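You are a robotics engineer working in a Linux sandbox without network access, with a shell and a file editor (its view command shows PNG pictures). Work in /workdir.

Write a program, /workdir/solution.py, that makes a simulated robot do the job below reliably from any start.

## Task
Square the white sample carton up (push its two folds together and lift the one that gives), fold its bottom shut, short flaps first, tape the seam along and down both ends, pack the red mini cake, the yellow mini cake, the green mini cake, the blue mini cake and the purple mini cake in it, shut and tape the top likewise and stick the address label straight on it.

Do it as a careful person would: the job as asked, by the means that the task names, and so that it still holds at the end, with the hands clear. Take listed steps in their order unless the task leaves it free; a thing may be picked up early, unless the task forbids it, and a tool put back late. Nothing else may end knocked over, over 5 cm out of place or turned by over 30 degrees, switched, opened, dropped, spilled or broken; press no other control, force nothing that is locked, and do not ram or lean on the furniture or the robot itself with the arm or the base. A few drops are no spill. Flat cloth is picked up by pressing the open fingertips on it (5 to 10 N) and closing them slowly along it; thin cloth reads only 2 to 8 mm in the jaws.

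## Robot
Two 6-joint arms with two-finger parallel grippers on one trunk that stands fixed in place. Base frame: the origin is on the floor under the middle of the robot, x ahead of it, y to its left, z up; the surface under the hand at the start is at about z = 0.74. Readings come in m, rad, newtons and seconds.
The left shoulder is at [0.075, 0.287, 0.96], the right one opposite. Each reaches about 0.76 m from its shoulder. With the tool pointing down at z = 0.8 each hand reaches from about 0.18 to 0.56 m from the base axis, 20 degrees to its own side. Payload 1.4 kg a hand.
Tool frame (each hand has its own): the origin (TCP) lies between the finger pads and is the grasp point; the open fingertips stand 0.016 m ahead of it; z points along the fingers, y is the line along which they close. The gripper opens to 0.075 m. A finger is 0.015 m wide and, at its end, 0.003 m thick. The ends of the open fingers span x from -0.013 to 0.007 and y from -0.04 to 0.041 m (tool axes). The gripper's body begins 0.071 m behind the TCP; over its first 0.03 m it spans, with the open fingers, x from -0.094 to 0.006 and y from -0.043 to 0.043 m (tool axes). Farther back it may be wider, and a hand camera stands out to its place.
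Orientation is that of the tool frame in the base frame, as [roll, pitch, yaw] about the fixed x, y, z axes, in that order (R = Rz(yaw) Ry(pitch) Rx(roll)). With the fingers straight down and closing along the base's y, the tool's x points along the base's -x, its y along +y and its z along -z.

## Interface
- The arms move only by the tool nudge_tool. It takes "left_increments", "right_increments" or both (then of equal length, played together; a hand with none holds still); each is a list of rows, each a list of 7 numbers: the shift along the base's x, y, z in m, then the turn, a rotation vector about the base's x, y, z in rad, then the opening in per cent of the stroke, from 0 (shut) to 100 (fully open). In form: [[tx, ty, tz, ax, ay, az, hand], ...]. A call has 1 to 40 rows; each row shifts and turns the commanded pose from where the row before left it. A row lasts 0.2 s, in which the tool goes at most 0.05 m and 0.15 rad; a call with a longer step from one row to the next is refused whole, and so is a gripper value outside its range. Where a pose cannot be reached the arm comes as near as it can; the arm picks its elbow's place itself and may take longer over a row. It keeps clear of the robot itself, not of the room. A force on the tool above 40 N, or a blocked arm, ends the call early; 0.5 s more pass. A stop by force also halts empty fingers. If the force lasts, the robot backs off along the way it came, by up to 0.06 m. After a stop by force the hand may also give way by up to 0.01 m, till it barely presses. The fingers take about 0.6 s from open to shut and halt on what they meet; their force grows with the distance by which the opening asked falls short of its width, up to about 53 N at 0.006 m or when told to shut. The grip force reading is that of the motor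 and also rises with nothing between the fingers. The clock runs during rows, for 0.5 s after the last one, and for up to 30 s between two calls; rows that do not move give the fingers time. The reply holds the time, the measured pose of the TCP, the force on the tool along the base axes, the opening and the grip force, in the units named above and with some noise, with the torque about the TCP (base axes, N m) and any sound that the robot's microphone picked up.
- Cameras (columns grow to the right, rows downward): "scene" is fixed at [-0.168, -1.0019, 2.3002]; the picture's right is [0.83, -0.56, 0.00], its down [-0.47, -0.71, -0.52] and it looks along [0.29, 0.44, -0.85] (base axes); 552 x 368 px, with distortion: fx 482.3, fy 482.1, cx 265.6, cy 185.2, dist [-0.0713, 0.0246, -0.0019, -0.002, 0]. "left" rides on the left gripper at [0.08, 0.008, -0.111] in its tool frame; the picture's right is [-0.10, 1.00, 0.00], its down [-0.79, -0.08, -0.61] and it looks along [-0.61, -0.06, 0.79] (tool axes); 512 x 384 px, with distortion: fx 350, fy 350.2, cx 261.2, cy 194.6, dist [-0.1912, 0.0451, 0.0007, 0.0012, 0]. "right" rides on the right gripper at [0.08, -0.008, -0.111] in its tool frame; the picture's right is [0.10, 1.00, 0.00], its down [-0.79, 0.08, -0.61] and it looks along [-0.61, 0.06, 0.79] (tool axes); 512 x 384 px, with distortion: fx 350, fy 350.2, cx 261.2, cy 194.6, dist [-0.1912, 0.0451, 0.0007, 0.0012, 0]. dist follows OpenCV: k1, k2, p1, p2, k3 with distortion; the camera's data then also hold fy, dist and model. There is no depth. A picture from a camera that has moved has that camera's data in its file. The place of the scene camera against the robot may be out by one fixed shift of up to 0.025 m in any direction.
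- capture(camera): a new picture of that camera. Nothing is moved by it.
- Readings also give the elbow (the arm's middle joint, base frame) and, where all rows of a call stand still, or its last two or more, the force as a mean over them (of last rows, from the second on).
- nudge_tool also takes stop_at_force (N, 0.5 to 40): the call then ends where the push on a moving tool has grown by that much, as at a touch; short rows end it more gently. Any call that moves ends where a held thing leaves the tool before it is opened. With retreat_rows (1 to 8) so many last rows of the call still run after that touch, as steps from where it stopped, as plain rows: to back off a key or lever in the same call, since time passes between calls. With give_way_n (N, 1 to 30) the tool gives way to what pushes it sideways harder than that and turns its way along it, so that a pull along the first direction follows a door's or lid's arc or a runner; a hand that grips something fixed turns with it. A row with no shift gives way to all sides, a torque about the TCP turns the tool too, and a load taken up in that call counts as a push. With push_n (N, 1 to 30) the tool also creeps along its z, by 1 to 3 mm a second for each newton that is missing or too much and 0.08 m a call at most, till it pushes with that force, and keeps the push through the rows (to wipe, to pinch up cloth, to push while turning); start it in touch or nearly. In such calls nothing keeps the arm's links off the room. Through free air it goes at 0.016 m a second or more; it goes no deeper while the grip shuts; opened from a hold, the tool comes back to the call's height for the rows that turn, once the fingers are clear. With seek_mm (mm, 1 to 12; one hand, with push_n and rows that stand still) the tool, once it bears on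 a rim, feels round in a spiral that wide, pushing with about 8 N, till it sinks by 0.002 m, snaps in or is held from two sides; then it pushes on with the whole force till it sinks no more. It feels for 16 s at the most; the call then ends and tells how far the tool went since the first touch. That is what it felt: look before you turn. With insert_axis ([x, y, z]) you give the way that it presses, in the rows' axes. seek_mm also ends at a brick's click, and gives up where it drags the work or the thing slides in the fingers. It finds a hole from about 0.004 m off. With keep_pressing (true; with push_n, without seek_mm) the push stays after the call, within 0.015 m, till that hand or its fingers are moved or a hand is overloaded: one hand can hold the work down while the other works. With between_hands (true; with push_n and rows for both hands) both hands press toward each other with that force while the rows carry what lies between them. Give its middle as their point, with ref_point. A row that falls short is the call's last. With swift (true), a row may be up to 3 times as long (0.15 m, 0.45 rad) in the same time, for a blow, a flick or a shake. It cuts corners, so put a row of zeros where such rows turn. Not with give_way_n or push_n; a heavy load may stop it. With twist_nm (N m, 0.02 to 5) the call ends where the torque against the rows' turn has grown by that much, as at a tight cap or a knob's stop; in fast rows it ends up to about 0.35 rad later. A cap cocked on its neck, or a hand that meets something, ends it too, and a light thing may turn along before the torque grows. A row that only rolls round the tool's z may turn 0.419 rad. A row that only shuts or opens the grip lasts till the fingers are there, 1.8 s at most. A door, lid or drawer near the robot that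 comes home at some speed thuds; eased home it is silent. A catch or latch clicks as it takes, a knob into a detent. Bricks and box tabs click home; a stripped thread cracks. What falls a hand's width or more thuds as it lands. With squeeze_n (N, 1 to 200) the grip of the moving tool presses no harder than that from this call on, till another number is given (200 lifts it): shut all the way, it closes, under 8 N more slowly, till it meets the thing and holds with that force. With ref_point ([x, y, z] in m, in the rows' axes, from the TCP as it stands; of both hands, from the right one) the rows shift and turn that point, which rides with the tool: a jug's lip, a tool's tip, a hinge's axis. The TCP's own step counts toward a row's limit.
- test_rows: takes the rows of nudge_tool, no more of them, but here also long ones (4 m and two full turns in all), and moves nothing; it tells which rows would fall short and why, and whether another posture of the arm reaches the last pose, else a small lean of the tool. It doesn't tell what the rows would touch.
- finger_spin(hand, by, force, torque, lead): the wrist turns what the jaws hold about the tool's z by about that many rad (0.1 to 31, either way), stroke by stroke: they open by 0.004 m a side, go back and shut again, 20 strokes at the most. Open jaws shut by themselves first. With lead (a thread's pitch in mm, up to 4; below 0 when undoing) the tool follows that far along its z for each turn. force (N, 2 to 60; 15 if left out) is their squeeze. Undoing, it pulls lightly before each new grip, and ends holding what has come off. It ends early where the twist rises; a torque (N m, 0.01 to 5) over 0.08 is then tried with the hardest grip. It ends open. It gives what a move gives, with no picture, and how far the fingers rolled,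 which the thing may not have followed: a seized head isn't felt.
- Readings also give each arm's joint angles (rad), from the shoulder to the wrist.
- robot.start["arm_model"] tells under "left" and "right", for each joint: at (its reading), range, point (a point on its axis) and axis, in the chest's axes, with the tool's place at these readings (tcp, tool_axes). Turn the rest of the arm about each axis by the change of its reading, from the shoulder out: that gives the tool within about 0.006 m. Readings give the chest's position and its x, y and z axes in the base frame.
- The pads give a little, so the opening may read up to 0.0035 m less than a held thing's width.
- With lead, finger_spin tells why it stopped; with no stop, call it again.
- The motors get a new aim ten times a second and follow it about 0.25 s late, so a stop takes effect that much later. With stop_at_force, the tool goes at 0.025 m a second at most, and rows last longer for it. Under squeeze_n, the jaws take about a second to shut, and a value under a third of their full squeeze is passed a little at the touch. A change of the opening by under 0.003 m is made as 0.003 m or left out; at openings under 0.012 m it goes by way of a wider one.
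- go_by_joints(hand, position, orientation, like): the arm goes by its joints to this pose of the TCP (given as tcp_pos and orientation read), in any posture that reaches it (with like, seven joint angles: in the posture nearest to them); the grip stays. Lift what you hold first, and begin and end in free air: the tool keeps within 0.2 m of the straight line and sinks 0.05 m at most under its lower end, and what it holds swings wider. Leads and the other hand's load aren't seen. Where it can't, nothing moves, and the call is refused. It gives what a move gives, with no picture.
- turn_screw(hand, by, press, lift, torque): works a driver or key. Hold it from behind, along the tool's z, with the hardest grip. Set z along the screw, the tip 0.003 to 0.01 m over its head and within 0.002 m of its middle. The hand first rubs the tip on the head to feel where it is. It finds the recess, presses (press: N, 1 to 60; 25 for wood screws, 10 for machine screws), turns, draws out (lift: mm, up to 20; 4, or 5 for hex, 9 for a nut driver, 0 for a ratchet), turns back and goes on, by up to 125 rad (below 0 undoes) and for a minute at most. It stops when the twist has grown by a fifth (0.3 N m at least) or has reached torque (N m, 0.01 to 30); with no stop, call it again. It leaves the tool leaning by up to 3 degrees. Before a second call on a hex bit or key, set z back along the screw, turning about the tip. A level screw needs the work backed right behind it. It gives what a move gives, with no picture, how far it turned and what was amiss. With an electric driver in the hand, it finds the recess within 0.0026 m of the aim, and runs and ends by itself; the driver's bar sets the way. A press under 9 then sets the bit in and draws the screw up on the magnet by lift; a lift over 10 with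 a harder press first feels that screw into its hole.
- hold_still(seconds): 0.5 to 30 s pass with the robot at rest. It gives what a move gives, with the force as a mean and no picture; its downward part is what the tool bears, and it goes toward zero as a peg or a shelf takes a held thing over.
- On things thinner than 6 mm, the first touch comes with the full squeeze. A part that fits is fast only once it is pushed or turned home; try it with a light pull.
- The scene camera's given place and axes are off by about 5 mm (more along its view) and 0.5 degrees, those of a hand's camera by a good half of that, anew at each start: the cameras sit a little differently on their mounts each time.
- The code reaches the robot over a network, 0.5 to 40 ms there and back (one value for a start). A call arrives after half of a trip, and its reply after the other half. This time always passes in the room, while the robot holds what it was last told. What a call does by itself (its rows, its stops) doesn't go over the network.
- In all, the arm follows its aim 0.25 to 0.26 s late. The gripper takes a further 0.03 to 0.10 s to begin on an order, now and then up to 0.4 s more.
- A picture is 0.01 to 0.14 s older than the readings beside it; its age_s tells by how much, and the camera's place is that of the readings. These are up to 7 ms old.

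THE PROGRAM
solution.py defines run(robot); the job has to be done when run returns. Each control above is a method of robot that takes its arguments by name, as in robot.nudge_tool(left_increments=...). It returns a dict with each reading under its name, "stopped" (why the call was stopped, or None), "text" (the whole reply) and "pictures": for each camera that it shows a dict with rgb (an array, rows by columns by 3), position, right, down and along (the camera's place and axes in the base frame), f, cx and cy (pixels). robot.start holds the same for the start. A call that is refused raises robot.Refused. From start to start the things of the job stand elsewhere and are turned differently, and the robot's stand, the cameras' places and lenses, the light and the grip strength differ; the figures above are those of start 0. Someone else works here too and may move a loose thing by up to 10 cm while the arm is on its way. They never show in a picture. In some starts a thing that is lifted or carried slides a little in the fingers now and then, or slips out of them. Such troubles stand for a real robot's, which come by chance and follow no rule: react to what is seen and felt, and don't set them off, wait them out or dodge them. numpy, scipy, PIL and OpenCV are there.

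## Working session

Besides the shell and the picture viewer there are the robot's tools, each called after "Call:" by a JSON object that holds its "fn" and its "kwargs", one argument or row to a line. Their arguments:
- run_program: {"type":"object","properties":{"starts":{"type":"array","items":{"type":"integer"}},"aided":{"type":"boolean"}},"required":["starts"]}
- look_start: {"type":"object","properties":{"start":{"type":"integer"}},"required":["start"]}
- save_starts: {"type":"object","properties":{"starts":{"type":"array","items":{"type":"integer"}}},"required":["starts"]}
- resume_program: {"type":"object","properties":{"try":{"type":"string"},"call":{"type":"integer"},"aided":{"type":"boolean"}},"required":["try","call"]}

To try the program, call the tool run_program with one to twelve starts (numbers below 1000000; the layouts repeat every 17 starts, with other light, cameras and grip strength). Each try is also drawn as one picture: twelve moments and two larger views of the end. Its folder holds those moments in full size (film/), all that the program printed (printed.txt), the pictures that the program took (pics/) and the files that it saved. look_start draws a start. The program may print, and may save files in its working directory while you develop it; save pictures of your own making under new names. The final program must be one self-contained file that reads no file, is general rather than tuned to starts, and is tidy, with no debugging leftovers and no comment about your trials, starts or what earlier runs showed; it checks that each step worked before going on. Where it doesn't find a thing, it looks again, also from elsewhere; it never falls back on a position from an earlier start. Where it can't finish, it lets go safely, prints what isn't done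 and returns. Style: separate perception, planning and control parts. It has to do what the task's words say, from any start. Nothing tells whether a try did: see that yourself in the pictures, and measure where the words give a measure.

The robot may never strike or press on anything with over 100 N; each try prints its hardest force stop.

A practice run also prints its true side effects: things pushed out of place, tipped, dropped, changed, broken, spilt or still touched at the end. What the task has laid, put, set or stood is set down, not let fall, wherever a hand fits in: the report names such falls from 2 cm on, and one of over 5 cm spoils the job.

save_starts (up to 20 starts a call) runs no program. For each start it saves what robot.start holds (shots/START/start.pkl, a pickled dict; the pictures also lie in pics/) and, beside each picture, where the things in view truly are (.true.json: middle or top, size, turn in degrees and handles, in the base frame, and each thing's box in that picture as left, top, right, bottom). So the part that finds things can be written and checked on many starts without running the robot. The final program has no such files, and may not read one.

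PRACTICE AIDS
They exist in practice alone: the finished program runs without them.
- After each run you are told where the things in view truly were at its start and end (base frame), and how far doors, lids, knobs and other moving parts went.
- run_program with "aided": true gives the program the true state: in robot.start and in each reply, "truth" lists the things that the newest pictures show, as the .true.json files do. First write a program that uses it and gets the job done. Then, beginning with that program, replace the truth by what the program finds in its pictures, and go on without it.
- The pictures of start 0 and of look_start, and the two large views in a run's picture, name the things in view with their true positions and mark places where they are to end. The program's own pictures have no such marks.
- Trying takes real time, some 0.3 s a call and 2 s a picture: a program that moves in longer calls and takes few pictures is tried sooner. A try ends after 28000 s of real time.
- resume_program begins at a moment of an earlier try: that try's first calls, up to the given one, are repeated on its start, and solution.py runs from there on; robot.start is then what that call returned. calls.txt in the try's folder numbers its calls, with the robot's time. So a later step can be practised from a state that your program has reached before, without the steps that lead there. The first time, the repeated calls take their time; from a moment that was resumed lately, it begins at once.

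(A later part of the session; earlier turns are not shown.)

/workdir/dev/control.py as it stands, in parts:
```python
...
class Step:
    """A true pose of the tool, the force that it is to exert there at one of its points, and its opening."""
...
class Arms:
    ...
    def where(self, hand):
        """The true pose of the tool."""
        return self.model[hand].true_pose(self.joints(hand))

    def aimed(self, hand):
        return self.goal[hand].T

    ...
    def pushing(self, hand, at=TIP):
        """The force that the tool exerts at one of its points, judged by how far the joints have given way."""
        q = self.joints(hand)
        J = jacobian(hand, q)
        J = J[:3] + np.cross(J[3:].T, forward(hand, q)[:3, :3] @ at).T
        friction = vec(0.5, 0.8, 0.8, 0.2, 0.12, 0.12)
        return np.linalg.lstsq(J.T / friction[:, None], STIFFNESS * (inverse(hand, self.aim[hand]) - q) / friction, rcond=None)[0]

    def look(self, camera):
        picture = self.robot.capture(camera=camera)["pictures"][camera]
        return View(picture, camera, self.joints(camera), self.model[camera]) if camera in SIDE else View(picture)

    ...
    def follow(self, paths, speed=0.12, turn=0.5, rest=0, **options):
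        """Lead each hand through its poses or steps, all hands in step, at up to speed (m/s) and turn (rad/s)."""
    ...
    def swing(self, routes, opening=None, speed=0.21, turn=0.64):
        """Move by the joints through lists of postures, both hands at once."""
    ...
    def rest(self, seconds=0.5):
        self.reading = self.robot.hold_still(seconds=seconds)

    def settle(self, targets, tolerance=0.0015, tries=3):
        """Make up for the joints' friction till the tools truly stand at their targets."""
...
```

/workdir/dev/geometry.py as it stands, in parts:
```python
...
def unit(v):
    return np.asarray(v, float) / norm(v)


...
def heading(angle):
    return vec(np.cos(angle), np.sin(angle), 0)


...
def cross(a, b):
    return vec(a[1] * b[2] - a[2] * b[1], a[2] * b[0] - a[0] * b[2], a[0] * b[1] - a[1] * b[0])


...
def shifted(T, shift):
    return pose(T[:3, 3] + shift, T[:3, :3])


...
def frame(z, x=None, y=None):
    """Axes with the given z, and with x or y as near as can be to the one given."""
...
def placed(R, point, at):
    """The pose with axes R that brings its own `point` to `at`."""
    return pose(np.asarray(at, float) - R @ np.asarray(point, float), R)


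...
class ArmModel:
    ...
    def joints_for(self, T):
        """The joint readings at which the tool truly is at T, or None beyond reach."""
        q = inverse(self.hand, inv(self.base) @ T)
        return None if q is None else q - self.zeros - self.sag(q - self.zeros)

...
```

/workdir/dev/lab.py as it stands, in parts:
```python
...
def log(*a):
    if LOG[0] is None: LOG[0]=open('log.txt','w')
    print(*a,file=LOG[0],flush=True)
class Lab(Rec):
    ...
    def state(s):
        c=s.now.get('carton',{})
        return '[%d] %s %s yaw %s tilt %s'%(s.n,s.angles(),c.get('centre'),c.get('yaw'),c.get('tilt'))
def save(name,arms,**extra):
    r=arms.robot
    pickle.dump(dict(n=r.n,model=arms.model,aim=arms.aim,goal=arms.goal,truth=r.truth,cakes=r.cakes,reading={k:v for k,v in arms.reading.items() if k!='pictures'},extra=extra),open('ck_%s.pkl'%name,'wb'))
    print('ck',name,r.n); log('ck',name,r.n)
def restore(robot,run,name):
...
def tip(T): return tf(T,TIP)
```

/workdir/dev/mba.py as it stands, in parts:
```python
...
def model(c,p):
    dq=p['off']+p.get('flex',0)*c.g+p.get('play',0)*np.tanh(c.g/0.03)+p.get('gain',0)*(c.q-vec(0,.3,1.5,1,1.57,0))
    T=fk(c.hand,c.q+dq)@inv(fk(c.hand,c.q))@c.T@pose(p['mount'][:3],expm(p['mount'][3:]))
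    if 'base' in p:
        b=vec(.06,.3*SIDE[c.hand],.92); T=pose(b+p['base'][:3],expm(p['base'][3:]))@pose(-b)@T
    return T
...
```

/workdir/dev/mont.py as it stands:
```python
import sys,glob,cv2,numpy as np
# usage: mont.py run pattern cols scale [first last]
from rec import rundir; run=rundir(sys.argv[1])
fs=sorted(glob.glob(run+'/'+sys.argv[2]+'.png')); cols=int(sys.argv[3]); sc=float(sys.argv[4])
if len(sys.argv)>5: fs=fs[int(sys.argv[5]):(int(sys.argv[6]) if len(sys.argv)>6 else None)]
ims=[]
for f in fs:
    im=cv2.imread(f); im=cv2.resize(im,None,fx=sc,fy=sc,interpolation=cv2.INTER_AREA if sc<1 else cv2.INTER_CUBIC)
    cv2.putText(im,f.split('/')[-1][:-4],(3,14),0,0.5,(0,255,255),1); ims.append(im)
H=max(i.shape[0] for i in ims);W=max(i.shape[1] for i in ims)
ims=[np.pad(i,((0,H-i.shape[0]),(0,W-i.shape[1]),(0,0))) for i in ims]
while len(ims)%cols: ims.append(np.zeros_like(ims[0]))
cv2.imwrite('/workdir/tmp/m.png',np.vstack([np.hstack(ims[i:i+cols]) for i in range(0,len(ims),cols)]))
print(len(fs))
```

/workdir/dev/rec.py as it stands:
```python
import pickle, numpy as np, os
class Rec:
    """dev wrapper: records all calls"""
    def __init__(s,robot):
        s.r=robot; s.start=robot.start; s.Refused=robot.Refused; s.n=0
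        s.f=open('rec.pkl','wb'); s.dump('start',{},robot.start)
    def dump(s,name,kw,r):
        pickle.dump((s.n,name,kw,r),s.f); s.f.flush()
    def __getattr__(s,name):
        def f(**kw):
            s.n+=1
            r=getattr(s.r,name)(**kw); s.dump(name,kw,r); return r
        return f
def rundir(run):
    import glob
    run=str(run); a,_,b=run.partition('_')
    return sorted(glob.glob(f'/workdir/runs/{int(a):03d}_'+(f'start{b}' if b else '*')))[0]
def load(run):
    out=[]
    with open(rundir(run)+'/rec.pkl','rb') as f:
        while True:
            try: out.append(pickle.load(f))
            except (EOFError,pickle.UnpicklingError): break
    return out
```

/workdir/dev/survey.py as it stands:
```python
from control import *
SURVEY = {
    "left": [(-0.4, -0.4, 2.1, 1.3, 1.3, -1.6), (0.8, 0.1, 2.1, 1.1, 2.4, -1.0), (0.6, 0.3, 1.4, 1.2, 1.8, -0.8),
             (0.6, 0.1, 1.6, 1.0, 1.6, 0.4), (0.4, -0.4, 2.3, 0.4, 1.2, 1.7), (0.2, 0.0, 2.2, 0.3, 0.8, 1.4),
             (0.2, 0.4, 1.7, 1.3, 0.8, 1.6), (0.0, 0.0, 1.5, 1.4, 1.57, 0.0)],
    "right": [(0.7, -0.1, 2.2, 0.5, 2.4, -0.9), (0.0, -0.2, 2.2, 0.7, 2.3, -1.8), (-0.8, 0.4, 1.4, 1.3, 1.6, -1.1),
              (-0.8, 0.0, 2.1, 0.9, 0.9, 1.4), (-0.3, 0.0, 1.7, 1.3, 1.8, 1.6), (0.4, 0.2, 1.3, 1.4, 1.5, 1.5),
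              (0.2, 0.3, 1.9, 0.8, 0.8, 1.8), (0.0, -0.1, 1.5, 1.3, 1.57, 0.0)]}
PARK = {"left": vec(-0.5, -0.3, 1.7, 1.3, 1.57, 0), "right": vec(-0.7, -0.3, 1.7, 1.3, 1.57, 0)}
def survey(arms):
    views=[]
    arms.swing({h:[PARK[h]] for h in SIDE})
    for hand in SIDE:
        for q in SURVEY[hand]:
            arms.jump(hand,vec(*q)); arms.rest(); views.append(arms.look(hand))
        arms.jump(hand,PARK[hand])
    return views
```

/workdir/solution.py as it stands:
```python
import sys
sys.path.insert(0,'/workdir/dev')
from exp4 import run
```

```bash
cd /workdir/dev; cut -c1-230 ../runs/010_start3/log.txt; python mont.py 10 'pics/*t' 4 .8
```

```text
down [54] kw=178.0 lw=2.0 rw=2.0 None yaw None tilt None [-140.   -1.   -3.] [307.   1.   4.] [18, -9] [ 0.  -1.2 -3.1] [-0.1  0.5 -2.5]
ck down 54
(20, 10, 3) [55] kw=178.0 lw=2.0 rw=2.0 None yaw None tilt None [-125.    1.   -1.] [283.  -2.  -1.] [20, -12] [-0.3 -2.9 -2.7] [-0.   1.4  0.2]
(20, 10, 8) [56] kw=178.0 lw=2.0 rw=2.0 None yaw None tilt None [-123.    1.   -1.] [282.  -3.  -1.] [20, -12] [-0.  -7.7 -2.4] [-0.3  6.2  0.5]
(20, 10, 15) [57] kw=178.0 lw=2.0 rw=2.0 None yaw None tilt None [-121.    3.   -0.] [279.  -3.  -0.] [20, -13] [  0.  -14.3  -2.1] [-0.7 12.8  0.4]
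(20, 10, 22) [58] kw=178.0 lw=2.0 rw=2.0 None yaw None tilt None [-120.    3.    0.] [277.  -3.  -0.] [21, -13] [  0.2 -21.   -1.8] [-1.2 19.5  0.5]
('lift', 0.005) [61] kw=178.0 lw=2.0 rw=2.0 [0.373, -0.206, 0.743] yaw -89.0 tilt 0 [-120.    3.    0.] [277.  -2.  -0.] [21, -13] [  0.2 -21.   -1.8] [-1.1 19.4  2.6]
('lift', 0.012) [62] kw=178.0 lw=2.0 rw=2.0 [0.373, -0.206, 0.744] yaw -89.0 tilt 0 [-120.    3.    0.] [277.  -3.   5.] [21, -13] [  0.2 -21.   -1.8] [-1.  19.3  3.2]
('lift', 0.02) [63] kw=178.0 lw=2.0 rw=2.0 [0.373, -0.206, 0.747] yaw -89.0 tilt 2 [-120.    3.    0.] [276.  -3.  14.] [21, -13] [  0.2 -21.   -1.8] [-0.9 19.3  2.7]
(10, 10, 3) [66] kw=178.0 lw=2.0 rw=2.0 [0.373, -0.207, 0.742] yaw -89.0 tilt 0 [-125.    1.   -2.] [284.  -3.  -1.] [10, -12] [-0.2 -2.7 -2.6] [0.  1.5 0.6]
(10, 10, 8) [67] kw=178.0 lw=2.0 rw=2.0 [0.374, -0.207, 0.742] yaw -88.0 tilt 0 [-124.    2.   -2.] [282.  -2.  -1.] [10, -12] [ 0.  -7.8 -2.7] [-0.4  6.2  0.3]
(10, 10, 15) [68] kw=178.0 lw=2.0 rw=2.0 [0.374, -0.207, 0.742] yaw -88.0 tilt 0 [-120.    3.   -0.] [280.  -2.  -0.] [11, -13] [  0.2 -14.4  -2.5] [-0.8 13.   0.2]
(10, 10, 22) [69] kw=178.0 lw=2.0 rw=2.0 [0.374, -0.208, 0.742] yaw -88.0 tilt 0 [-118.    4.   -0.] [278.  -2.   0.] [11, -13] [  0.3 -21.1  -2.2] [-1.2 19.6  0. ]
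('lift', 0.005) [72] kw=178.0 lw=2.0 rw=2.0 [0.374, -0.208, 0.742] yaw -88.0 tilt 0 [-118.    4.   -0.] [278.  -2.   0.] [11, -13] [  0.3 -21.1  -2.2] [-1.2 19.5  2.4]
('lift', 0.012) [73] kw=178.0 lw=2.0 rw=2.0 [0.374, -0.208, 0.744] yaw -88.0 tilt 1 [-118.    4.   -0.] [278.  -2.   5.] [11, -13] [  0.3 -21.1  -2.2] [-1.1 19.4  3.4]
('lift', 0.02) [74] kw=178.0 lw=2.0 rw=2.0 [0.374, -0.208, 0.746] yaw -89.0 tilt 2 [-118.    4.   -0.] [278.  -2.  15.] [11, -13] [  0.3 -21.1  -2.2] [-1.1 19.5  2.6]
(3, 0, 3) [77] kw=178.0 lw=2.0 rw=2.0 [0.375, -0.211, 0.742] yaw -89.0 tilt 0 [-121.    3.   -2.] [289.   0.  -1.] [4, -1] [-0.2 -2.4 -2.6] [-0.3  2.1  0.8]
(3, 0, 8) [78] kw=178.0 lw=2.0 rw=2.0 [0.375, -0.211, 0.742] yaw -89.0 tilt 0 [-119.    4.   -1.] [287.   0.  -2.] [4, -2] [-0.2 -7.2 -2.5] [-0.5  6.8  0.9]
(3, 0, 15) [79] kw=178.0 lw=2.0 rw=2.0 [0.375, -0.211, 0.742] yaw -89.0 tilt 0 [-117.    5.   -1.] [285.   1.  -2.] [5, -2] [  0.1 -14.1  -2.3] [-0.9 13.3  0.8]
(3, 0, 22) [80] kw=178.0 lw=2.0 rw=2.0 [0.375, -0.211, 0.742] yaw -89.0 tilt 0 [-115.    5.   -1.] [282.   0.  -2.] [5, -3] [  0.2 -20.9  -2.1] [-1.3 19.9  0.8]
('lift', 0.005) [83] kw=178.0 lw=2.0 rw=2.0 [0.374, -0.211, 0.742] yaw -89.0 tilt 0 [-115.    5.   -1.] [282.   1.  -2.] [5, -3] [  0.2 -20.9  -2.1] [-1.3 20.1  3.1]
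('lift', 0.012) [84] kw=178.0 lw=2.0 rw=2.0 [0.374, -0.211, 0.744] yaw -89.0 tilt 1 [-115.    5.   -1.] [282.   0.   5.] [5, -3] [  0.2 -20.9  -2.1] [-1.2 20.1  3.1]
('lift', 0.02) [85] kw=178.0 lw=2.0 rw=2.0 [0.374, -0.211, 0.746] yaw -89.0 tilt 2 [-115.    5.   -1.] [282.  -0.  14.] [5, -3] [  0.2 -20.9  -2.1] [-1.1 20.   2.8]
(14, 20, 3) [88] kw=178.0 lw=2.0 rw=2.0 [0.374, -0.208, 0.743] yaw -89.0 tilt 0 [-123.    2.   -2.] [284.  -1.   2.] [14, -21] [-0.1 -2.9 -2.3] [-0.1  1.8 -0.3]
(14, 20, 8) [89] kw=178.0 lw=2.0 rw=2.0 [0.374, -0.208, 0.743] yaw -89.0 tilt 0 [-122.    2.   -2.] [282.  -0.   3.] [14, -22] [-0.1 -7.6 -2.1] [-0.6  6.4 -0.5]
(14, 20, 15) [90] kw=178.0 lw=2.0 rw=2.0 [0.374, -0.208, 0.743] yaw -89.0 tilt 0 [-119.    3.    0.] [280.  -0.   3.] [15, -22] [  0.1 -14.3  -2.2] [-0.9 13.1 -0.5]
(14, 20, 22) [91] kw=178.0 lw=2.0 rw=2.0 [0.374, -0.208, 0.743] yaw -89.0 tilt 0 [-118.    4.   -0.] [278.   1.   4.] [15, -23] [  0.2 -21.   -1.7] [-1.5 19.8 -0.4]
('lift', 0.005) [94] kw=178.0 lw=2.0 rw=2.0 [0.374, -0.208, 0.743] yaw -89.0 tilt 0 [-118.    4.   -0.] [278.   1.   4.] [15, -23] [  0.2 -21.   -1.7] [-1.3 19.5  1.5]
('lift', 0.012) [95] kw=178.0 lw=2.0 rw=2.0 [0.373, -0.208, 0.744] yaw -89.0 tilt 1 [-118.    4.   -0.] [278.   0.   7.] [15, -23] [  0.2 -21.   -1.7] [-1.1 19.2  2.6]
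('lift', 0.02) [96] kw=178.0 lw=2.0 rw=2.0 [0.373, -0.208, 0.747] yaw -89.0 tilt 2 [-118.    4.   -0.] [277.  -0.  17.] [15, -23] [  0.2 -21.   -1.7] [-1.1 19.3  2.3]
ck up 98
8
```

```bash
cd /workdir/dev; cat > exp4.py <<'E'
from lab import *
def run(robot):
    r,arms,_=restore(robot,'6_3','survey')
    c=r.truth['carton']; u=heading(c['yaw']*DEG); v=cross(EZ,u); o=vec(*c['centre'][:2],TABLE_Z)
    P=lambda a,b,z: o+a*u+b*v+z*EZ
    def hand(h,tilt,at,x):
        z=-EZ*np.cos(tilt)+SIDE[h]*u*np.sin(tilt)
        return placed(frame(z,x=x),TIP,at)
    L=lambda a,z,t: hand('left',t*DEG,P(a,0,z),-v)
    R=lambda a,z,t: hand('right',t*DEG,P(a,0,z),-v)
    arms.swing({'left':[arms.model['left'].joints_for(L(-.135,.07,30))],'right':[arms.model['right'].joints_for(R(.305,.07,10))]},opening={'left':0,'right':0})
    def show(tag):
        log(tag,r.state(),*[((tip(f(h))-o)@np.c_[u,v,EZ]*1000).round(1) for h in SIDE for f in (arms.where,)],[round(np.arcsin(arms.where(h)[:3,2]@u)/DEG) for h in SIDE],arms.pushing('left').round(1),arms.pushing('right').round(1))
    tl=32
    arms.follow({'left':[Step(L(-.130,0,tl),-2*EZ)],'right':[Step(R(.303,0,25),-2*EZ)]}); arms.look('scene'); show('down')
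    arms.look('left')
    for tr,z in ((25,.005),(25,.007),(25,.009),(25,.011),(5,.009),(5,.011),(5,0)):
      try:
        arms.go('right',R(.303,z,tr)); arms.settle({'right':R(.298,z,tr)},.0007,4); A=arms.aimed('right'); show(('at',tr,z))
        for F in (3,12,25):
            arms.follow({'left':[Step(L(-.125,0,tl),F*u-2*EZ)],'right':[Step(shifted(A,.008*-u),-F*u)]},speed=.03); show((tl,tr,F))
        for dz in (.007,.02):
            arms.follow({'right':[Step(shifted(A,.008*-u+dz*EZ),-F*u)]},speed=.03); show(('lift',dz))
        arms.look('right')
        if r.now.get('left wall',{}).get('now',0)>4 or r.now.get('right wall',{}).get('now',0)>4: break
        arms.follow({'right':[Step(shifted(A,.008*-u),-F*u)]})
        arms.follow({'left':[Step(L(-.125,0,tl),-2*EZ)],'right':[A]})
      except Failure as e: log(e)
    save('up',arms)
E
python -c "import exp4"
```

```text
(no output)
```

Call:
{"fn": "resume_program", "kwargs": {
  "try": "006_start3",
  "call": 51,
  "aided": true
}}

```text
start 3: the program ran to its end; ended at 56 s after 15 calls; force stops 0; side effects: so carton right is still touched; so carton back is still touched; so carton left is still touched; picture: runs/011_start3/film.png
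truly, at the start (base frame, m): white sample carton middle [0.372, -0.214, 0.742], turned -88.0 degrees; mini cake middle [0.294, 0.19, 0.76], turned 18.0 degrees; white sample carton inside top [0.327, -0.216, 0.828], turned -88.0 degrees; mini cake middle [0.327, 0.031, 0.76], turned -106.0 degrees; mini cake middle [0.42, -0.016, 0.76], turned -171.0 degrees; mini cake middle [0.541, -0.087, 0.76], turned 9.0 degrees; mini cake middle [0.376, 0.221, 0.76], turned -108.0 degrees; address label middle [0.537, 0.071, 0.815], turned -88.0 degrees; white sample carton left bottom flap middle [0.28, -0.183, 0.749], turned to 0.0 degrees (shut 90.0, open 0.0); white sample carton left wall middle [0.37, -0.179, 0.749], turned to 2.0 degrees (shut 90.0, open 0.0); white sample carton front bottom flap middle [0.278, -0.218, 0.742], turned to 0.0 degrees (shut 90.0, open 0.0); white sample carton left top flap middle [0.46, -0.175, 0.749], turned to 0.0 degrees (shut 90.0, open 0.0); white sample carton front top flap middle [0.465, -0.21, 0.742], turned to 0.0 degrees (shut 90.0, open 0.0); white sample carton back bottom flap middle [0.285, -0.388, 0.752], turned to 0.0 degrees (shut 90.0, open 0.0); white sample carton back wall middle [0.379, -0.384, 0.752], turned to 178.0 degrees (shut 90.0, open 0.0); white sample carton right bottom flap middle [0.29, -0.423, 0.745], turned to -0.0 degrees (shut 90.0, open 0.0)
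truly, at the end (base frame, m): white sample carton middle [0.376, -0.208, 0.742], turned -88.0 degrees; mini cake middle [0.294, 0.19, 0.76], turned 18.0 degrees; mini cake middle [0.327, 0.031, 0.76], turned -106.0 degrees; mini cake middle [0.42, -0.016, 0.76], turned -171.0 degrees; mini cake middle [0.541, -0.087, 0.76], turned 9.0 degrees; mini cake middle [0.376, 0.221, 0.76], turned -108.0 degrees; address label middle [0.537, 0.071, 0.815], turned -88.0 degrees; white sample carton left wall middle [0.374, -0.173, 0.755], turned to 6.4 degrees (shut 90.0, open 0.0); white sample carton right wall middle [0.384, -0.413, 0.752], turned to 6.4 degrees (shut 90.0, open 0.0); white sample carton left top flap middle [0.464, -0.169, 0.756], turned to 0.0 degrees (shut 90.0, open 0.0); white sample carton right bottom flap middle [0.294, -0.416, 0.751], turned to 0.2 degrees (shut 90.0, open 0.0); white sample carton back wall middle [0.383, -0.377, 0.765], turned to 173.6 degrees (shut 90.0, open 0.0); white sample carton left bottom flap middle [0.285, -0.176, 0.755], turned to 0.0 degrees (shut 90.0, open 0.0); white sample carton right top flap middle [0.474, -0.409, 0.752], turned to -0.0 degrees (shut 90.0, open 0.0); red tape gun middle [0.459, -0.624, 0.769], turned 12.0 degrees; white sample carton back bottom flap middle [0.289, -0.381, 0.764], turned to 0.0 degrees (shut 90.0, open 0.0)
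truly, parts that move: white sample carton left bottom flap turns from 90 (shut) to 0 (open) degrees: 0 at the start, 0 to 0 on the way, 0 at the end; white sample carton left wall turns from 90 (shut) to 0 (open) degrees: 2 at the start, 2 to 6.4 on the way, 6.4 at the end; white sample carton front bottom flap turns from 90 (shut) to 0 (open) degrees: 0 at the start, 0 to 0 on the way, 0 at the end; white sample carton left top flap turns from 90 (shut) to 0 (open) degrees: 0 at the start, 0 to 0 on the way, 0 at the end; white sample carton front top flap turns from 90 (shut) to 0 (open) degrees: 0 at the start, 0 to 0 on the way, 0 at the end; white sample carton back bottom flap turns from 90 (shut) to 0 (open) degrees: 0 at the start, 0 to 0 on the way, 0 at the end; white sample carton back wall turns from 90 (shut) to 0 (open) degrees: 178 at the start, 173.6 to 178 on the way, 173.6 at the end; white sample carton right bottom flap turns from 90 (shut) to 0 (open) degrees: -0 at the start, -0 to 0.2 on the way, 0.2 at the end
ck up 66
```

```bash
cd /workdir/dev; cut -c1-230 ../runs/011_start3/log.txt; python mont.py 11 'pics/*t' 4 .8
```

```text
down [54] kw=178.0 lw=2.0 rw=2.0 None yaw None tilt None [-133.6    3.     1.3] [307.6   2.6   0.7] [31, -24] [-0.4 -1.4 -2.4] [-0.2  0.8 -2.4]
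('at', 25, 0.005) [60] kw=178.0 lw=2.0 rw=2.0 [0.372, -0.214, 0.742] yaw -88.0 tilt 0 [-133.6    3.     1.3] [297.7  -0.6   4.5] [31, -25] [-0.4 -1.4 -2.4] [ 0.8 -0.4  1.7]
(32, 25, 3) [61] kw=178.0 lw=2.0 rw=2.0 [0.373, -0.206, 0.742] yaw -88.0 tilt 0 [-124.5    0.4    3.2] [282.7  -1.6   7.2] [32, -27] [-0.1 -3.2 -2.2] [0.4 1.6 1.3]
(32, 25, 12) [62] kw=178.0 lw=2.0 rw=2.0 [0.373, -0.206, 0.742] yaw -88.0 tilt 0 [-122.2    2.1    5.2] [279.5  -1.    7.6] [33, -27] [  0.2 -12.   -2.3] [-0.1 10.1  1.5]
(32, 25, 25) [63] kw=177.7 lw=2.3 rw=2.3 [0.373, -0.206, 0.742] yaw -88.0 tilt 0 [-118.9    4.1    6.8] [275.7  -0.1   8.5] [33, -28] [  0.4 -24.   -1.4] [ 0.2 22.1  0.5]
('lift', 0.007) [64] kw=177.5 lw=2.5 rw=2.5 [0.373, -0.207, 0.742] yaw -88.0 tilt 0 [-118.2    4.5    7.3] [276.8   0.6   9.5] [33, -27] [  0.3 -23.9  -1.4] [ 0.7 21.5  2.2]
('lift', 0.02) [65] kw=173.6 lw=6.4 rbf=0.2 rw=6.4 [0.376, -0.208, 0.742] yaw -88.0 tilt 0 [-117.2    5.5    7.5] [277.5   5.6  21.3] [34, -27] [  0.1 -23.5  -1.2] [ 0.9 20.8  2.1]
ck up 66
2
```

```bash
cd /workdir/dev; cat > exp5.py <<'E'
from lab import *
def run(robot):
    r,arms,_=restore(robot,'11_3','up')
    c=r.truth['carton']; u=heading(c['yaw']*DEG); v=cross(EZ,u); o=vec(*c['centre'][:2],TABLE_Z)
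    P=lambda a,b,z: o+a*u+b*v+z*EZ
    def hand(h,tilt,at,x):
        z=-EZ*np.cos(tilt)+SIDE[h]*u*np.sin(tilt)
        return placed(frame(z,x=x),TIP,at)
    L=lambda a,z,t: hand('left',t*DEG,P(a,0,z),-v)
    R=lambda a,z,t: hand('right',t*DEG,P(a,0,z),-v)
    def show(tag):
        log(tag,r.state(),*[((tip(f(h))-o)@np.c_[u,v,EZ]*1000).round(1) for h in SIDE for f in (arms.where,)],[round(np.arcsin(arms.where(h)[:3,2]@u)/DEG) for h in SIDE],arms.pushing('left').round(1),arms.pushing('right').round(1))
    show('start')
    def step(th,F,tr=25,rad=.168):
        t=th*DEG; C=vec(.12+rad*np.cos(t),0,.003+rad*np.sin(t)); d=unit((C[0]+.12)*u+C[2]*EZ)
        arms.follow({'left':[Step(L(-.122,0,32),F*d[:2]@u[:2]*u-2*EZ)],'right':[Step(R(C[0],C[2],tr),-F*d+1*EZ)]},speed=.04); show((th,F))
    for th,F in ((10,18),(15,14),(15,10),(15,7),(15,5),(20,7),(30,6),(30,4),(30,3),(30,2),(45,4),(45,2),(60,3),(75,3)):
        step(th,F)
    arms.look('scene')
    for th in (85,90,95,100,105): step(th,3,28,.160)
    arms.look('scene')
    save('up',arms)
    arms.rest(3); show('rest')
    for th in (100,90,80,70,60,50): step(th,0,28,.160)
    arms.rest(5); show('rest')
    arms.look('scene')
E
sed -i 's/exp4/exp5/' ../solution.py; python -c "import exp5"
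```

```text
(no output)
```

Call:
{"fn": "resume_program", "kwargs": {
  "try": "011_start3",
  "call": 66,
  "aided": true
}}

```text
start 3: the program ran to its end; ended at 93 s after 30 calls; force stops 0; side effects: so carton right is still touched; so carton back is still touched; picture: runs/012_start3/film.png
truly, at the start (base frame, m): white sample carton middle [0.372, -0.214, 0.742], turned -88.0 degrees; mini cake middle [0.294, 0.19, 0.76], turned 18.0 degrees; white sample carton inside top [0.327, -0.216, 0.828], turned -88.0 degrees; mini cake middle [0.327, 0.031, 0.76], turned -106.0 degrees; mini cake middle [0.42, -0.016, 0.76], turned -171.0 degrees; mini cake middle [0.541, -0.087, 0.76], turned 9.0 degrees; mini cake middle [0.376, 0.221, 0.76], turned -108.0 degrees; address label middle [0.537, 0.071, 0.815], turned -88.0 degrees; white sample carton left bottom flap middle [0.28, -0.183, 0.749], turned to 0.0 degrees (shut 90.0, open 0.0); white sample carton left wall middle [0.37, -0.179, 0.749], turned to 2.0 degrees (shut 90.0, open 0.0); white sample carton front bottom flap middle [0.278, -0.218, 0.742], turned to 0.0 degrees (shut 90.0, open 0.0); white sample carton left top flap middle [0.46, -0.175, 0.749], turned to 0.0 degrees (shut 90.0, open 0.0); white sample carton front top flap middle [0.465, -0.21, 0.742], turned to 0.0 degrees (shut 90.0, open 0.0); white sample carton back bottom flap middle [0.285, -0.388, 0.752], turned to 0.0 degrees (shut 90.0, open 0.0); white sample carton back wall middle [0.379, -0.384, 0.752], turned to 178.0 degrees (shut 90.0, open 0.0); white sample carton right bottom flap middle [0.29, -0.423, 0.745], turned to -0.0 degrees (shut 90.0, open 0.0)
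truly, at the end (base frame, m): white sample carton middle [0.374, -0.205, 0.742], turned -90.0 degrees; mini cake middle [0.327, 0.031, 0.76], turned -106.0 degrees; address label middle [0.537, 0.071, 0.815], turned -88.0 degrees; white sample carton right wall middle [0.374, -0.379, 0.81], turned to 52.4 degrees (shut 90.0, open 0.0); white sample carton left bottom flap middle [0.284, -0.136, 0.812], turned to 0.0 degrees (shut 90.0, open 0.0); white sample carton back wall middle [0.374, -0.309, 0.88], turned to 127.6 degrees (shut 90.0, open 0.0); white sample carton right bottom flap middle [0.284, -0.379, 0.81], turned to 0.2 degrees (shut 90.0, open 0.0); white sample carton back top flap middle [0.468, -0.309, 0.88], turned to 0.5 degrees (shut 90.0, open 0.0); white sample carton back bottom flap middle [0.28, -0.309, 0.88], turned to 0.0 degrees (shut 90.0, open 0.0); white sample carton front bottom flap middle [0.28, -0.205, 0.742], turned to 0.5 degrees (shut 90.0, open 0.0); label feeder middle [0.563, 0.072, 0.777], turned -88.0 degrees; red tape gun middle [0.459, -0.624, 0.769], turned 12.0 degrees
truly, parts that move: white sample carton left bottom flap turns from 90 (shut) to 0 (open) degrees: 0 at the start, 0 to 0 on the way, 0 at the end; white sample carton left wall turns from 90 (shut) to 0 (open) degrees: 2 at the start, 2 to 112.2 on the way, 52.4 at the end; white sample carton front bottom flap turns from 90 (shut) to 0 (open) degrees: 0 at the start, 0 to 0.5 on the way, 0.5 at the end; white sample carton left top flap turns from 90 (shut) to 0 (open) degrees: 0 at the start, 0 to 3.7 on the way, 1.3 at the end; white sample carton front top flap turns from 90 (shut) to 0 (open) degrees: 0 at the start, 0 to 0 on the way, 0 at the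 end; white sample carton back bottom flap turns from 90 (shut) to 0 (open) degrees: 0 at the start, 0 to 0 on the way, 0 at the end; white sample carton back wall turns from 90 (shut) to 0 (open) degrees: 178 at the start, 67.8 to 178 on the way, 127.6 at the end; white sample carton right bottom flap turns from 90 (shut) to 0 (open) degrees: -0 at the start, -0 to 0.2 on the way, 0.2 at the end
ck up 87
```

```bash
cd /workdir/dev; cut -c1-230 ../runs/012_start3/log.txt; python mont.py 12 'pics/*' 3 1
```

```text
start [66] kw=173.6 lw=6.4 rbf=0.2 rw=6.4 None yaw None tilt None [-111.3    1.3    7.5] [283.3   1.4  21.3] [34, -27] [  0.1 -23.5  -1.2] [ 0.9 20.8  2.1]
(10, 18) [67] kw=170.9 lw=9.1 rbf=0.2 rw=9.1 None yaw None tilt None [-113.8    0.7    5.7] [283.    1.   28.4] [33, -27] [ -0.1 -15.3  -0.2] [-0.9 17.1  0.7]
(15, 14) [68] kw=166.2 lw=13.8 rbf=0.2 rw=13.8 None yaw None tilt None [-115.6    0.8    5.2] [281.4   2.6  41.6] [33, -26] [  0.1 -12.3  -1. ] [-0.9 13.2  1.1]
(15, 10) [69] kw=165.9 lw=14.1 rbf=0.2 rw=14.1 None yaw None tilt None [-116.8    0.7    5.1] [281.8   2.2  42.9] [33, -26] [ 0.1 -8.8 -1.5] [-0.7  9.4  1. ]
(15, 7) [70] kw=165.9 lw=14.1 rbf=0.2 rw=14.1 None yaw None tilt None [-117.6   -0.2    4.8] [282.4   0.4  43.3] [33, -25] [ 0.2 -6.2 -1.7] [-0.3  6.7  1.2]
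(15, 5) [71] kw=169.1 lw=10.9 rbf=0.2 rw=10.9 None yaw None tilt None [-119.1    0.1    3.8] [283.3   0.4  43.9] [32, -25] [ 0.1 -4.6 -2. ] [-0.2  4.9  1.2]
(20, 7) [72] kw=169.1 lw=10.9 rbf=0.2 rw=10.9 None yaw None tilt None [-118.1   -0.2    4.6] [281.1  -0.5  57.5] [32, -25] [ 0.3 -6.4 -1.9] [-0.2  7.2  0.5]
(30, 6) [73] kw=169.1 lw=10.9 rbf=0.2 rw=10.9 None yaw None tilt None [-118.6    0.2    4.8] [275.5   1.7  80.4] [33, -24] [ 0.2 -5.6 -2.3] [-0.2  7.   1.1]
(30, 4) [74] kw=169.5 lw=10.5 rbf=0.2 rw=10.5 None yaw None tilt None [-119.5    0.6    4.6] [276.2   1.2  82.6] [32, -23] [ 0.2 -4.  -2.6] [-0.   5.4  0.7]
(30, 3) [75] kw=170.4 lw=9.6 rbf=0.2 rw=9.6 None yaw None tilt None [-120.2   -0.5    4.2] [276.5   0.9  82. ] [32, -23] [ 0.3 -3.2 -2.6] [0.  4.5 1.2]
(30, 2) [76] kw=171.7 lw=8.3 rbf=0.2 rw=8.3 None yaw None tilt None [-120.7    0.3    4.2] [277.7   0.8  82.2] [32, -23] [ 0.2 -2.5 -2.9] [0.1 3.7 1.1]
(45, 4) [77] kw=171.7 lw=8.3 rbf=0.2 rw=8.3 None yaw None tilt None [-122.7    0.5    4.3] [264.5   6.6 116.7] [32, -21] [ 0.4 -5.2 -3.9] [-0.8  7.8 -1. ]
(45, 2) [78] kw=171.7 lw=8.3 rbf=0.2 rw=8.3 None yaw None tilt None [-122.9    0.3    4.2] [265.2   5.6 116.8] [32, -20] [ 0.3 -3.4 -3.9] [-0.5  6.2 -0.2]
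(60, 3) [79] kw=124.7 lw=55.3 rbf=0.2 rw=55.3 None yaw None tilt None [-125.5    0.5    4.6] [208.7   1.8 142.2] [32, -24] [ 0.5 -5.5 -5. ] [0.1 3.  1.9]
(75, 3) [80] kw=106.6 lw=73.4 rbf=0.2 rw=73.4 None yaw None tilt None [-125.1    0.7    4.2] [164.1  -1.2 164.3] [32, -25] [ 0.4 -5.  -4.5] [ 0.1  2.6 -0.4]
(85, 3) [82] kw=94.3 fbf=0.5 lw=85.7 rbf=0.2 rw=85.7 [0.377, -0.203, 0.742] yaw -88.0 tilt 0 [-125.3    1.     4. ] [128.8  -1.7 171.2] [32, -30] [ 0.4 -5.  -4.4] [-0.2  2.6 -4.2]
(90, 3) [83] kw=88.3 fbf=0.5 lw=91.7 rbf=0.2 rw=91.7 [0.377, -0.204, 0.742] yaw -88.0 tilt 0 [-125.2    1.6    3.9] [111.8  -1.8 172.1] [32, -31] [ 0.3 -4.8 -4.3] [-0.3  1.7 -4.1]
(95, 3) [84] kw=83.2 fbf=0.5 ltf=1.1 lw=96.8 rbf=0.2 rw=96.8 [0.377, -0.204, 0.742] yaw -88.0 tilt 0 [-125.1    1.4    3.7] [ 97.6  -2.4 170.8] [32, -31] [ 0.3 -4.7 -4. ] [-0.2  1.5 -4.1]
(100, 3) [85] kw=77.8 fbf=0.5 ltf=3.7 lw=102.2 rbf=0.2 rw=102.2 [0.377, -0.211, 0.742] yaw -88.0 tilt 0 [-124.9    1.6    3.8] [ 88.4  -2.8 168.7] [32, -30] [ 0.2 -4.5 -4. ] [-0.2  2.8 -5.1]
(105, 3) [86] ktf=0.5 kw=67.8 fbf=0.5 ltf=2.1 lw=112.2 rbf=0.2 rw=112.2 [0.374, -0.226, 0.744] yaw -90.0 tilt 1 [-123.5    3.1    3.5] [ 77.2  -0.9 161.3] [32, -29] [-0.  -3.9 -3.6] [-0.2  2.7 -3.5]
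ck up 87
rest [88] ktf=0.5 kw=67.9 fbf=0.5 ltf=2.1 lw=112.1 rbf=0.2 rw=112.1 [0.374, -0.226, 0.744] yaw -90.0 tilt 1 [-123.5    3.1    3.1] [ 77.2  -0.9 161.3] [32, -29] [-0.  -3.8 -3.5] [-0.2  2.7 -3.5]
(100, 0) [89] ktf=0.5 kw=72.3 fbf=0.5 ltf=1.3 lw=107.7 rbf=0.2 rw=107.7 [0.374, -0.226, 0.742] yaw -90.0 tilt 0 [-123.6    3.8    2.5] [ 89.1  -2.1 164.7] [32, -29] [-0.3 -1.3 -3.3] [ 0.1 -0.2 -0.4]
(90, 0) [90] ktf=0.5 kw=81.6 fbf=0.5 ltf=1.3 lw=98.4 rbf=0.2 rw=98.4 [0.374, -0.226, 0.742] yaw -90.0 tilt 0 [-123.6    3.8    2.5] [115.7  -3.  170.2] [32, -29] [-0.3 -1.3 -3.3] [ 0.1 -0.  -1.3]
(80, 0) [91] ktf=0.5 kw=90.6 fbf=0.5 ltf=1.3 lw=89.4 rbf=0.2 rw=89.4 [0.374, -0.226, 0.742] yaw -90.0 tilt 0 [-123.6    3.8    2.5] [142.2  -3.5 171.7] [32, -29] [-0.3 -1.3 -3.3] [-0.1  0.2 -2.9]
(70, 0) [92] ktf=0.5 kw=100.2 fbf=0.5 ltf=1.3 lw=79.8 rbf=0.2 rw=79.8 [0.374, -0.226, 0.742] yaw -90.0 tilt 0 [-123.8    4.1    2.4] [170.   -4.  168.1] [32, -29] [-0.3 -1.3 -3.2] [-0.2  1.  -4.8]
(60, 0) [93] ktf=0.5 kw=110.8 fbf=0.5 ltf=1.3 lw=69.2 rbf=0.2 rw=69.2 [0.374, -0.226, 0.742] yaw -90.0 tilt 0 [-123.8    4.1    2.4] [199.6  -4.6 159. ] [32, -28] [-0.3 -1.3 -3.2] [-0.3  2.3 -6.5]
(50, 0) [94] ktf=0.5 kw=127.4 fbf=0.5 ltf=1.3 lw=52.6 rbf=0.2 rw=52.6 [0.374, -0.205, 0.742] yaw -90.0 tilt 0 [-123.8    4.1    2.4] [222.3  -4.6 135.8] [32, -28] [-0.3 -1.3 -3.2] [ 0.3  1.2 -3. ]
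rest [95] ktf=0.5 kw=127.6 fbf=0.5 ltf=1.3 lw=52.4 rbf=0.2 rw=52.4 [0.374, -0.205, 0.742] yaw -90.0 tilt 0 [-123.8    4.1    2.4] [222.6  -4.1 135.6] [32, -28] [-0.3 -1.3 -3.2] [ 0.2  1.2 -2.9]
4
```

View /workdir/tmp/m.png

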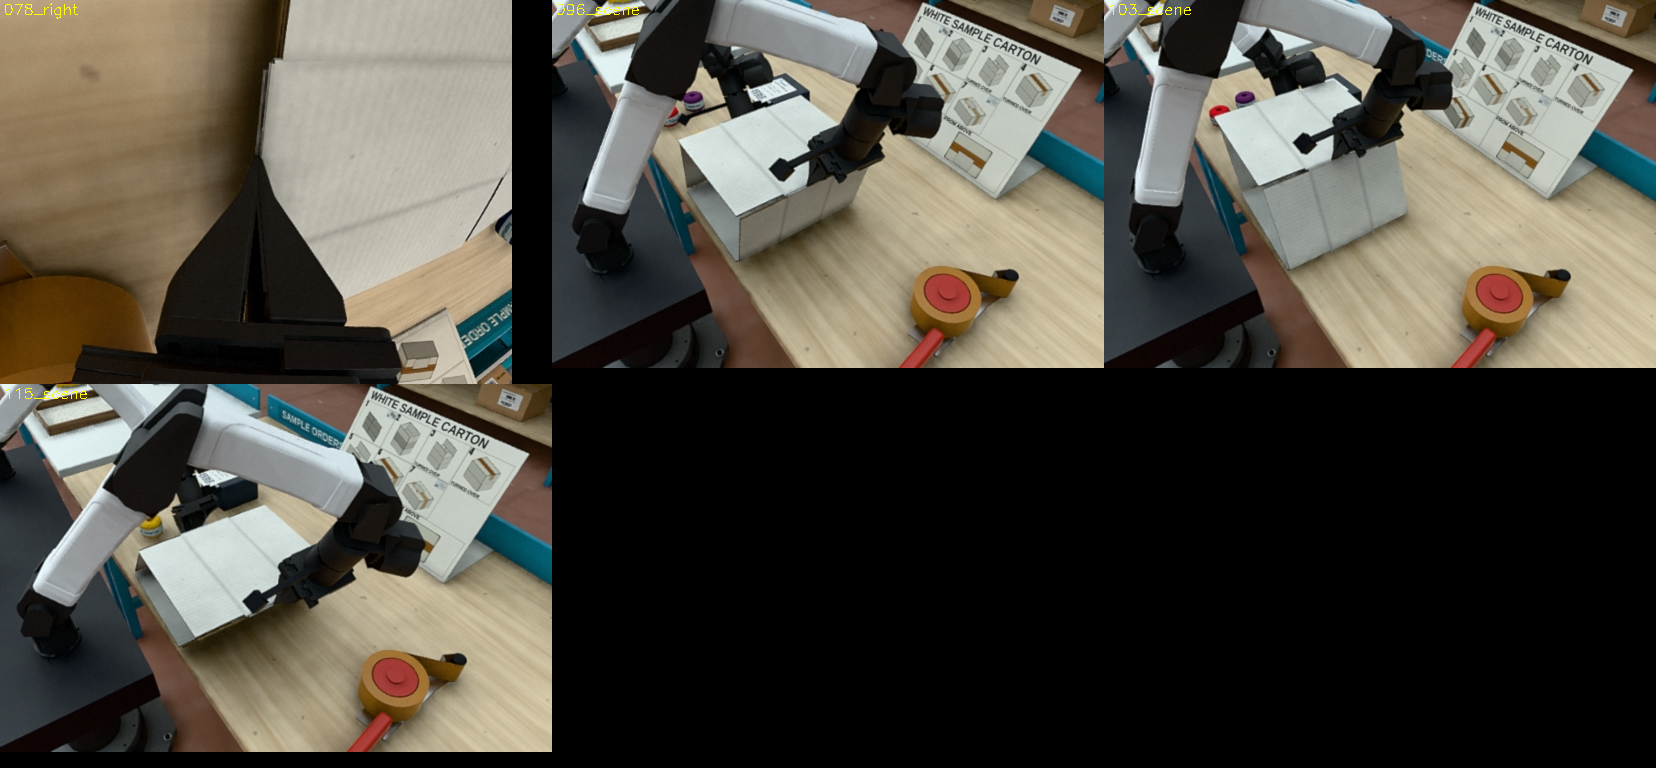

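```bash
cd /workdir/dev; cat > exp5.py <<'E'
from lab import *
def run(robot):
    r,arms,_=restore(robot,'12_3','up')
    u=heading(-90*DEG); v=cross(EZ,u); o=vec(.374,-.226,TABLE_Z)
    P=lambda a,b,z: o+a*u+b*v+z*EZ
    def hand(h,tilt,at,x):
        z=-EZ*np.cos(tilt)+SIDE[h]*u*np.sin(tilt)
        return placed(frame(z,x=x),TIP,at)
    L=lambda a,z,t: hand('left',t*DEG,P(a,0,z),-v)
    R=lambda a,z,t: hand('right',t*DEG,P(a,0,z),-v)
    def show(tag):
        log(tag,r.state(),*[((tip(f(h))-o)@np.c_[u,v,EZ]*1000).round(1) for h in SIDE for f in (arms.where,)],arms.pushing('left').round(1),arms.pushing('right').round(1))
    arms.look('scene'); show('start')
    def back():
        for a in (.08,.1,.12,.14,.16,.2):
            arms.go('right',R(a,.165 if a<.1 else .172,28),speed=.04); show(a)
    back()
    arms.go('right',R(.25,.19,28)); arms.look('scene'); show('free'); arms.rest(10); show('10s')
    save('free',arms)
    # push on the right wall below the fold, left hand leaning far out
    arms.go('left',Step(L(-.135,0,55),-2*EZ))
    for th in (120,130):
        arms.go('right',R(.26,.10,28))
        for t in np.arange(50,th+1,10)*DEG:
            arms.go('right',R(.125+.15*np.cos(t),.15*np.sin(t),35),speed=.06); show(t/DEG)
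        arms.look('scene'); arms.rest(1)
        for t in np.arange(th-10,60,-10)*DEG:
            arms.go('right',R(.125+.155*np.cos(t),.155*np.sin(t),35),speed=.06); show(t/DEG)
        arms.go('right',R(.26,.12,28)); show('free'); arms.rest(10); show('10s')
    save('free2',arms)
E
python -c "import exp5"
```

```text
(no output)
```

Call:
{"fn": "resume_program", "kwargs": {
  "try": "012_start3",
  "call": 87,
  "aided": true
}}

```text
start 3: the program crashed; ended at 84 s after 7 calls; force stops 0; side effects: none; picture: runs/013_start3/film.png
truly, at the start (base frame, m): white sample carton middle [0.372, -0.214, 0.742], turned -88.0 degrees; mini cake middle [0.294, 0.19, 0.76], turned 18.0 degrees; white sample carton inside top [0.327, -0.216, 0.828], turned -88.0 degrees; mini cake middle [0.327, 0.031, 0.76], turned -106.0 degrees; mini cake middle [0.42, -0.016, 0.76], turned -171.0 degrees; mini cake middle [0.541, -0.087, 0.76], turned 9.0 degrees; mini cake middle [0.376, 0.221, 0.76], turned -108.0 degrees; address label middle [0.537, 0.071, 0.815], turned -88.0 degrees; white sample carton left bottom flap middle [0.28, -0.183, 0.749], turned to 0.0 degrees (shut 90.0, open 0.0); white sample carton left wall middle [0.37, -0.179, 0.749], turned to 2.0 degrees (shut 90.0, open 0.0); white sample carton front bottom flap middle [0.278, -0.218, 0.742], turned to 0.0 degrees (shut 90.0, open 0.0); white sample carton left top flap middle [0.46, -0.175, 0.749], turned to 0.0 degrees (shut 90.0, open 0.0); white sample carton front top flap middle [0.465, -0.21, 0.742], turned to 0.0 degrees (shut 90.0, open 0.0); white sample carton back bottom flap middle [0.285, -0.388, 0.752], turned to 0.0 degrees (shut 90.0, open 0.0); white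 sample carton back wall middle [0.379, -0.384, 0.752], turned to 178.0 degrees (shut 90.0, open 0.0); white sample carton right bottom flap middle [0.29, -0.423, 0.745], turned to -0.0 degrees (shut 90.0, open 0.0)
truly, at the end (base frame, m): white sample carton middle [0.374, -0.222, 0.742], turned -90.0 degrees; white sample carton inside top [0.329, -0.222, 0.828], turned -90.0 degrees; mini cake middle [0.327, 0.031, 0.76], turned -106.0 degrees; mini cake middle [0.421, -0.016, 0.76], turned -170.0 degrees; mini cake middle [0.541, -0.087, 0.76], turned 9.0 degrees; mini cake middle [0.376, 0.221, 0.76], turned -108.0 degrees; address label middle [0.537, 0.071, 0.815], turned -88.0 degrees; white sample carton left wall middle [0.374, -0.164, 0.802], turned to 42.3 degrees (shut 90.0, open 0.0); white sample carton back wall middle [0.373, -0.348, 0.86], turned to 137.7 degrees (shut 90.0, open 0.0); white sample carton left top flap middle [0.464, -0.165, 0.802], turned to 1.4 degrees (shut 90.0, open 0.0); white sample carton left bottom flap middle [0.284, -0.163, 0.802], turned to 0.0 degrees (shut 90.0, open 0.0); white sample carton right wall middle [0.373, -0.406, 0.8], turned to 42.3 degrees (shut 90.0, open 0.0); white sample carton back top flap middle [0.467, -0.348, 0.86], turned to 0.5 degrees (shut 90.0, open 0.0); white sample carton back bottom flap middle [0.279, -0.347, 0.86], turned to 0.0 degrees (shut 90.0, open 0.0); white sample carton right top flap middle [0.463, -0.406, 0.799], turned to -0.0 degrees (shut 90.0, open 0.0); white sample carton right bottom flap middle [0.283, -0.406, 0.8], turned to 0.2 degrees (shut 90.0, open 0.0)
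truly, parts that move: white sample carton left bottom flap turns from 90 (shut) to 0 (open) degrees: 0 at the start, 0 to 0 on the way, 0 at the end; white sample carton left wall turns from 90 (shut) to 0 (open) degrees: 2 at the start, 2 to 112.2 on the way, 42.3 at the end; white sample carton front bottom flap turns from 90 (shut) to 0 (open) degrees: 0 at the start, 0 to 0.5 on the way, 0.5 at the end; white sample carton left top flap turns from 90 (shut) to 0 (open) degrees: 0 at the start, 0 to 3.7 on the way, 1.4 at the end; white sample carton front top flap turns from 90 (shut) to 0 (open) degrees: 0 at the start, 0 to 0 on the way, 0 at the end; white sample carton back bottom flap turns from 90 (shut) to 0 (open) degrees: 0 at the start, 0 to 0 on the way, 0 at the end; white sample carton back wall turns from 90 (shut) to 0 (open) degrees: 178 at the start, 67.8 to 178 on the way, 137.7 at the end; white sample carton right bottom flap turns from 90 (shut) to 0 (open) degrees: -0 at the start, -0 to 0.2 on the way, 0.2 at the end
Traceback (most recent call last):
  File "/workdir/dev/exp5.py", line 18, in run
    arms.go('right',R(.25,.19,28)); arms.look('scene'); show('free'); arms.rest(10); show('10s')
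    ~~~~~~~^^^^^^^^^^^^^^^^^^^^^^^
  File "/workdir/dev/control.py", line 126, in go
    return self.follow({hand: path}, **options)
           ~~~~~~~~~~~^^^^^^^^^^^^^^^^^^^^^^^^^
  File "/workdir/dev/control.py", line 116, in follow
    d, sent = difference(a.T, b.T), difference(self.command_for(hand, a), self.command_for(hand, b))
                                                                          ~~~~~~~~~~~~~~~~^^^^^^^^^
  File "/workdir/dev/control.py", line 85, in command_for
    raise Failure("a pose is beyond the reach of the %s arm" % hand)
geometry.Failure: a pose is beyond the reach of the right arm
```

```bash
cd /workdir/dev; cut -c1-230 ../runs/013_start3/log.txt | sed 's/[a-z][bt]f=-\?[0-9]\.[0-9] //g'; python mont.py 13 'pics/*' 3 1
```

```text
start [88] kw=67.8 lw=112.2 rw=112.2 [0.374, -0.226, 0.744] yaw -90.0 tilt 1 [-141.6    0.8    3.5] [ 59.2   3.8 161.3] [-0.  -3.9 -3.6] [-0.2  2.7 -3.5]
0.08 [89] kw=74.1 lw=105.9 rw=105.9 [0.374, -0.226, 0.742] yaw -90.0 tilt 0 [-136.5    0.2    4.4] [ 76.   -1.7 166.1] [-0.1 -2.1 -2.2] [ 0.2 -0.9 -0.3]
0.1 [90] kw=84.7 lw=95.3 rw=95.3 [0.374, -0.222, 0.742] yaw -90.0 tilt 0 [-136.3    0.3    4.1] [100.1   0.5 174.9] [-0.1 -2.  -2.1] [-0.3  0.5 -1.2]
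0.12 [91] kw=90.9 lw=89.1 rw=89.1 [0.374, -0.222, 0.742] yaw -90.0 tilt 0 [-136.3    0.3    4.1] [118.7   0.5 175.7] [-0.1 -2.  -2.1] [-0.4  0.2 -1.4]
0.14 [92] kw=126.5 lw=53.5 rw=53.5 [0.374, -0.222, 0.742] yaw -90.0 tilt 0 [-136.3    0.3    4.1] [137.8   0.4 175.3] [-0.1 -2.  -2.1] [-0.3 -0.1 -0.8]
0.16 [93] kw=137.7 lw=42.3 rw=42.3 [0.374, -0.222, 0.742] yaw -90.0 tilt 0 [-136.3    0.3    4.1] [157.    1.2 175.4] [-0.1 -2.  -2.1] [-0.5 -0.3 -0.8]
0.2 [94] kw=137.7 lw=42.3 rw=42.3 [0.374, -0.222, 0.742] yaw -90.0 tilt 0 [-136.3    0.3    4.1] [197.5   1.2 174.6] [-0.1 -2.  -2.1] [-0.3 -0.2 -0.4]
2
```

```bash
cd /workdir/dev; cat > exp5.py <<'E'
from lab import *
def run(robot):
    r,arms,_=restore(robot,'12_3','up')
    u=heading(-90*DEG); v=cross(EZ,u); o=vec(.374,-.226,TABLE_Z)
    P=lambda a,b,z: o+a*u+b*v+z*EZ
    def hand(h,tilt,at,x):
        z=-EZ*np.cos(tilt)+SIDE[h]*u*np.sin(tilt)
        return placed(frame(z,x=x),TIP,at)
    L=lambda a,z,t: hand('left',t*DEG,P(a,0,z),-v)
    R=lambda a,z,t: hand('right',t*DEG,P(a,0,z),-v)
    def show(tag):
        log(tag,r.state(),*[((tip(f(h))-o)@np.c_[u,v,EZ]*1000).round(1) for h in SIDE for f in (arms.where,)],arms.pushing('right').round(1))
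    arms.look('scene'); show('start')
    def arc(th,F,tilt=15):
        t=th*DEG; arms.go('right',Step(R(.123+.172*np.cos(t),.003+.172*np.sin(t),tilt),F*unit(-EZ-.15*u)),speed=.05); show((th,F))
    arc(112,8,25)
    arms.go('left',L(-.15,.03,32),L(-.22,.12,32),L(-.35,.15,32))
    arms.look('scene')
    for top,hold in ((128,.5),(128,20),(145,.5)):
        for th in np.arange(116,top+1,4): arc(th,6)
        arc(top,6); arms.rest(hold); show('held')
        for th in np.arange(top-4,101,-4): arc(th,2)
        arc(104,6)
    save('over',arms)
    for th in (100,95,90,85,80,75,70,65,60): arc(th,0,25)
    arms.go('right',shifted(arms.aimed('right'),.03*EZ)); arms.rest(1); show('free'); arms.rest(20); show('20s')
    arms.look('scene')
    save('free',arms)
E
python -c "import exp5"
```

```text
(no output)
```

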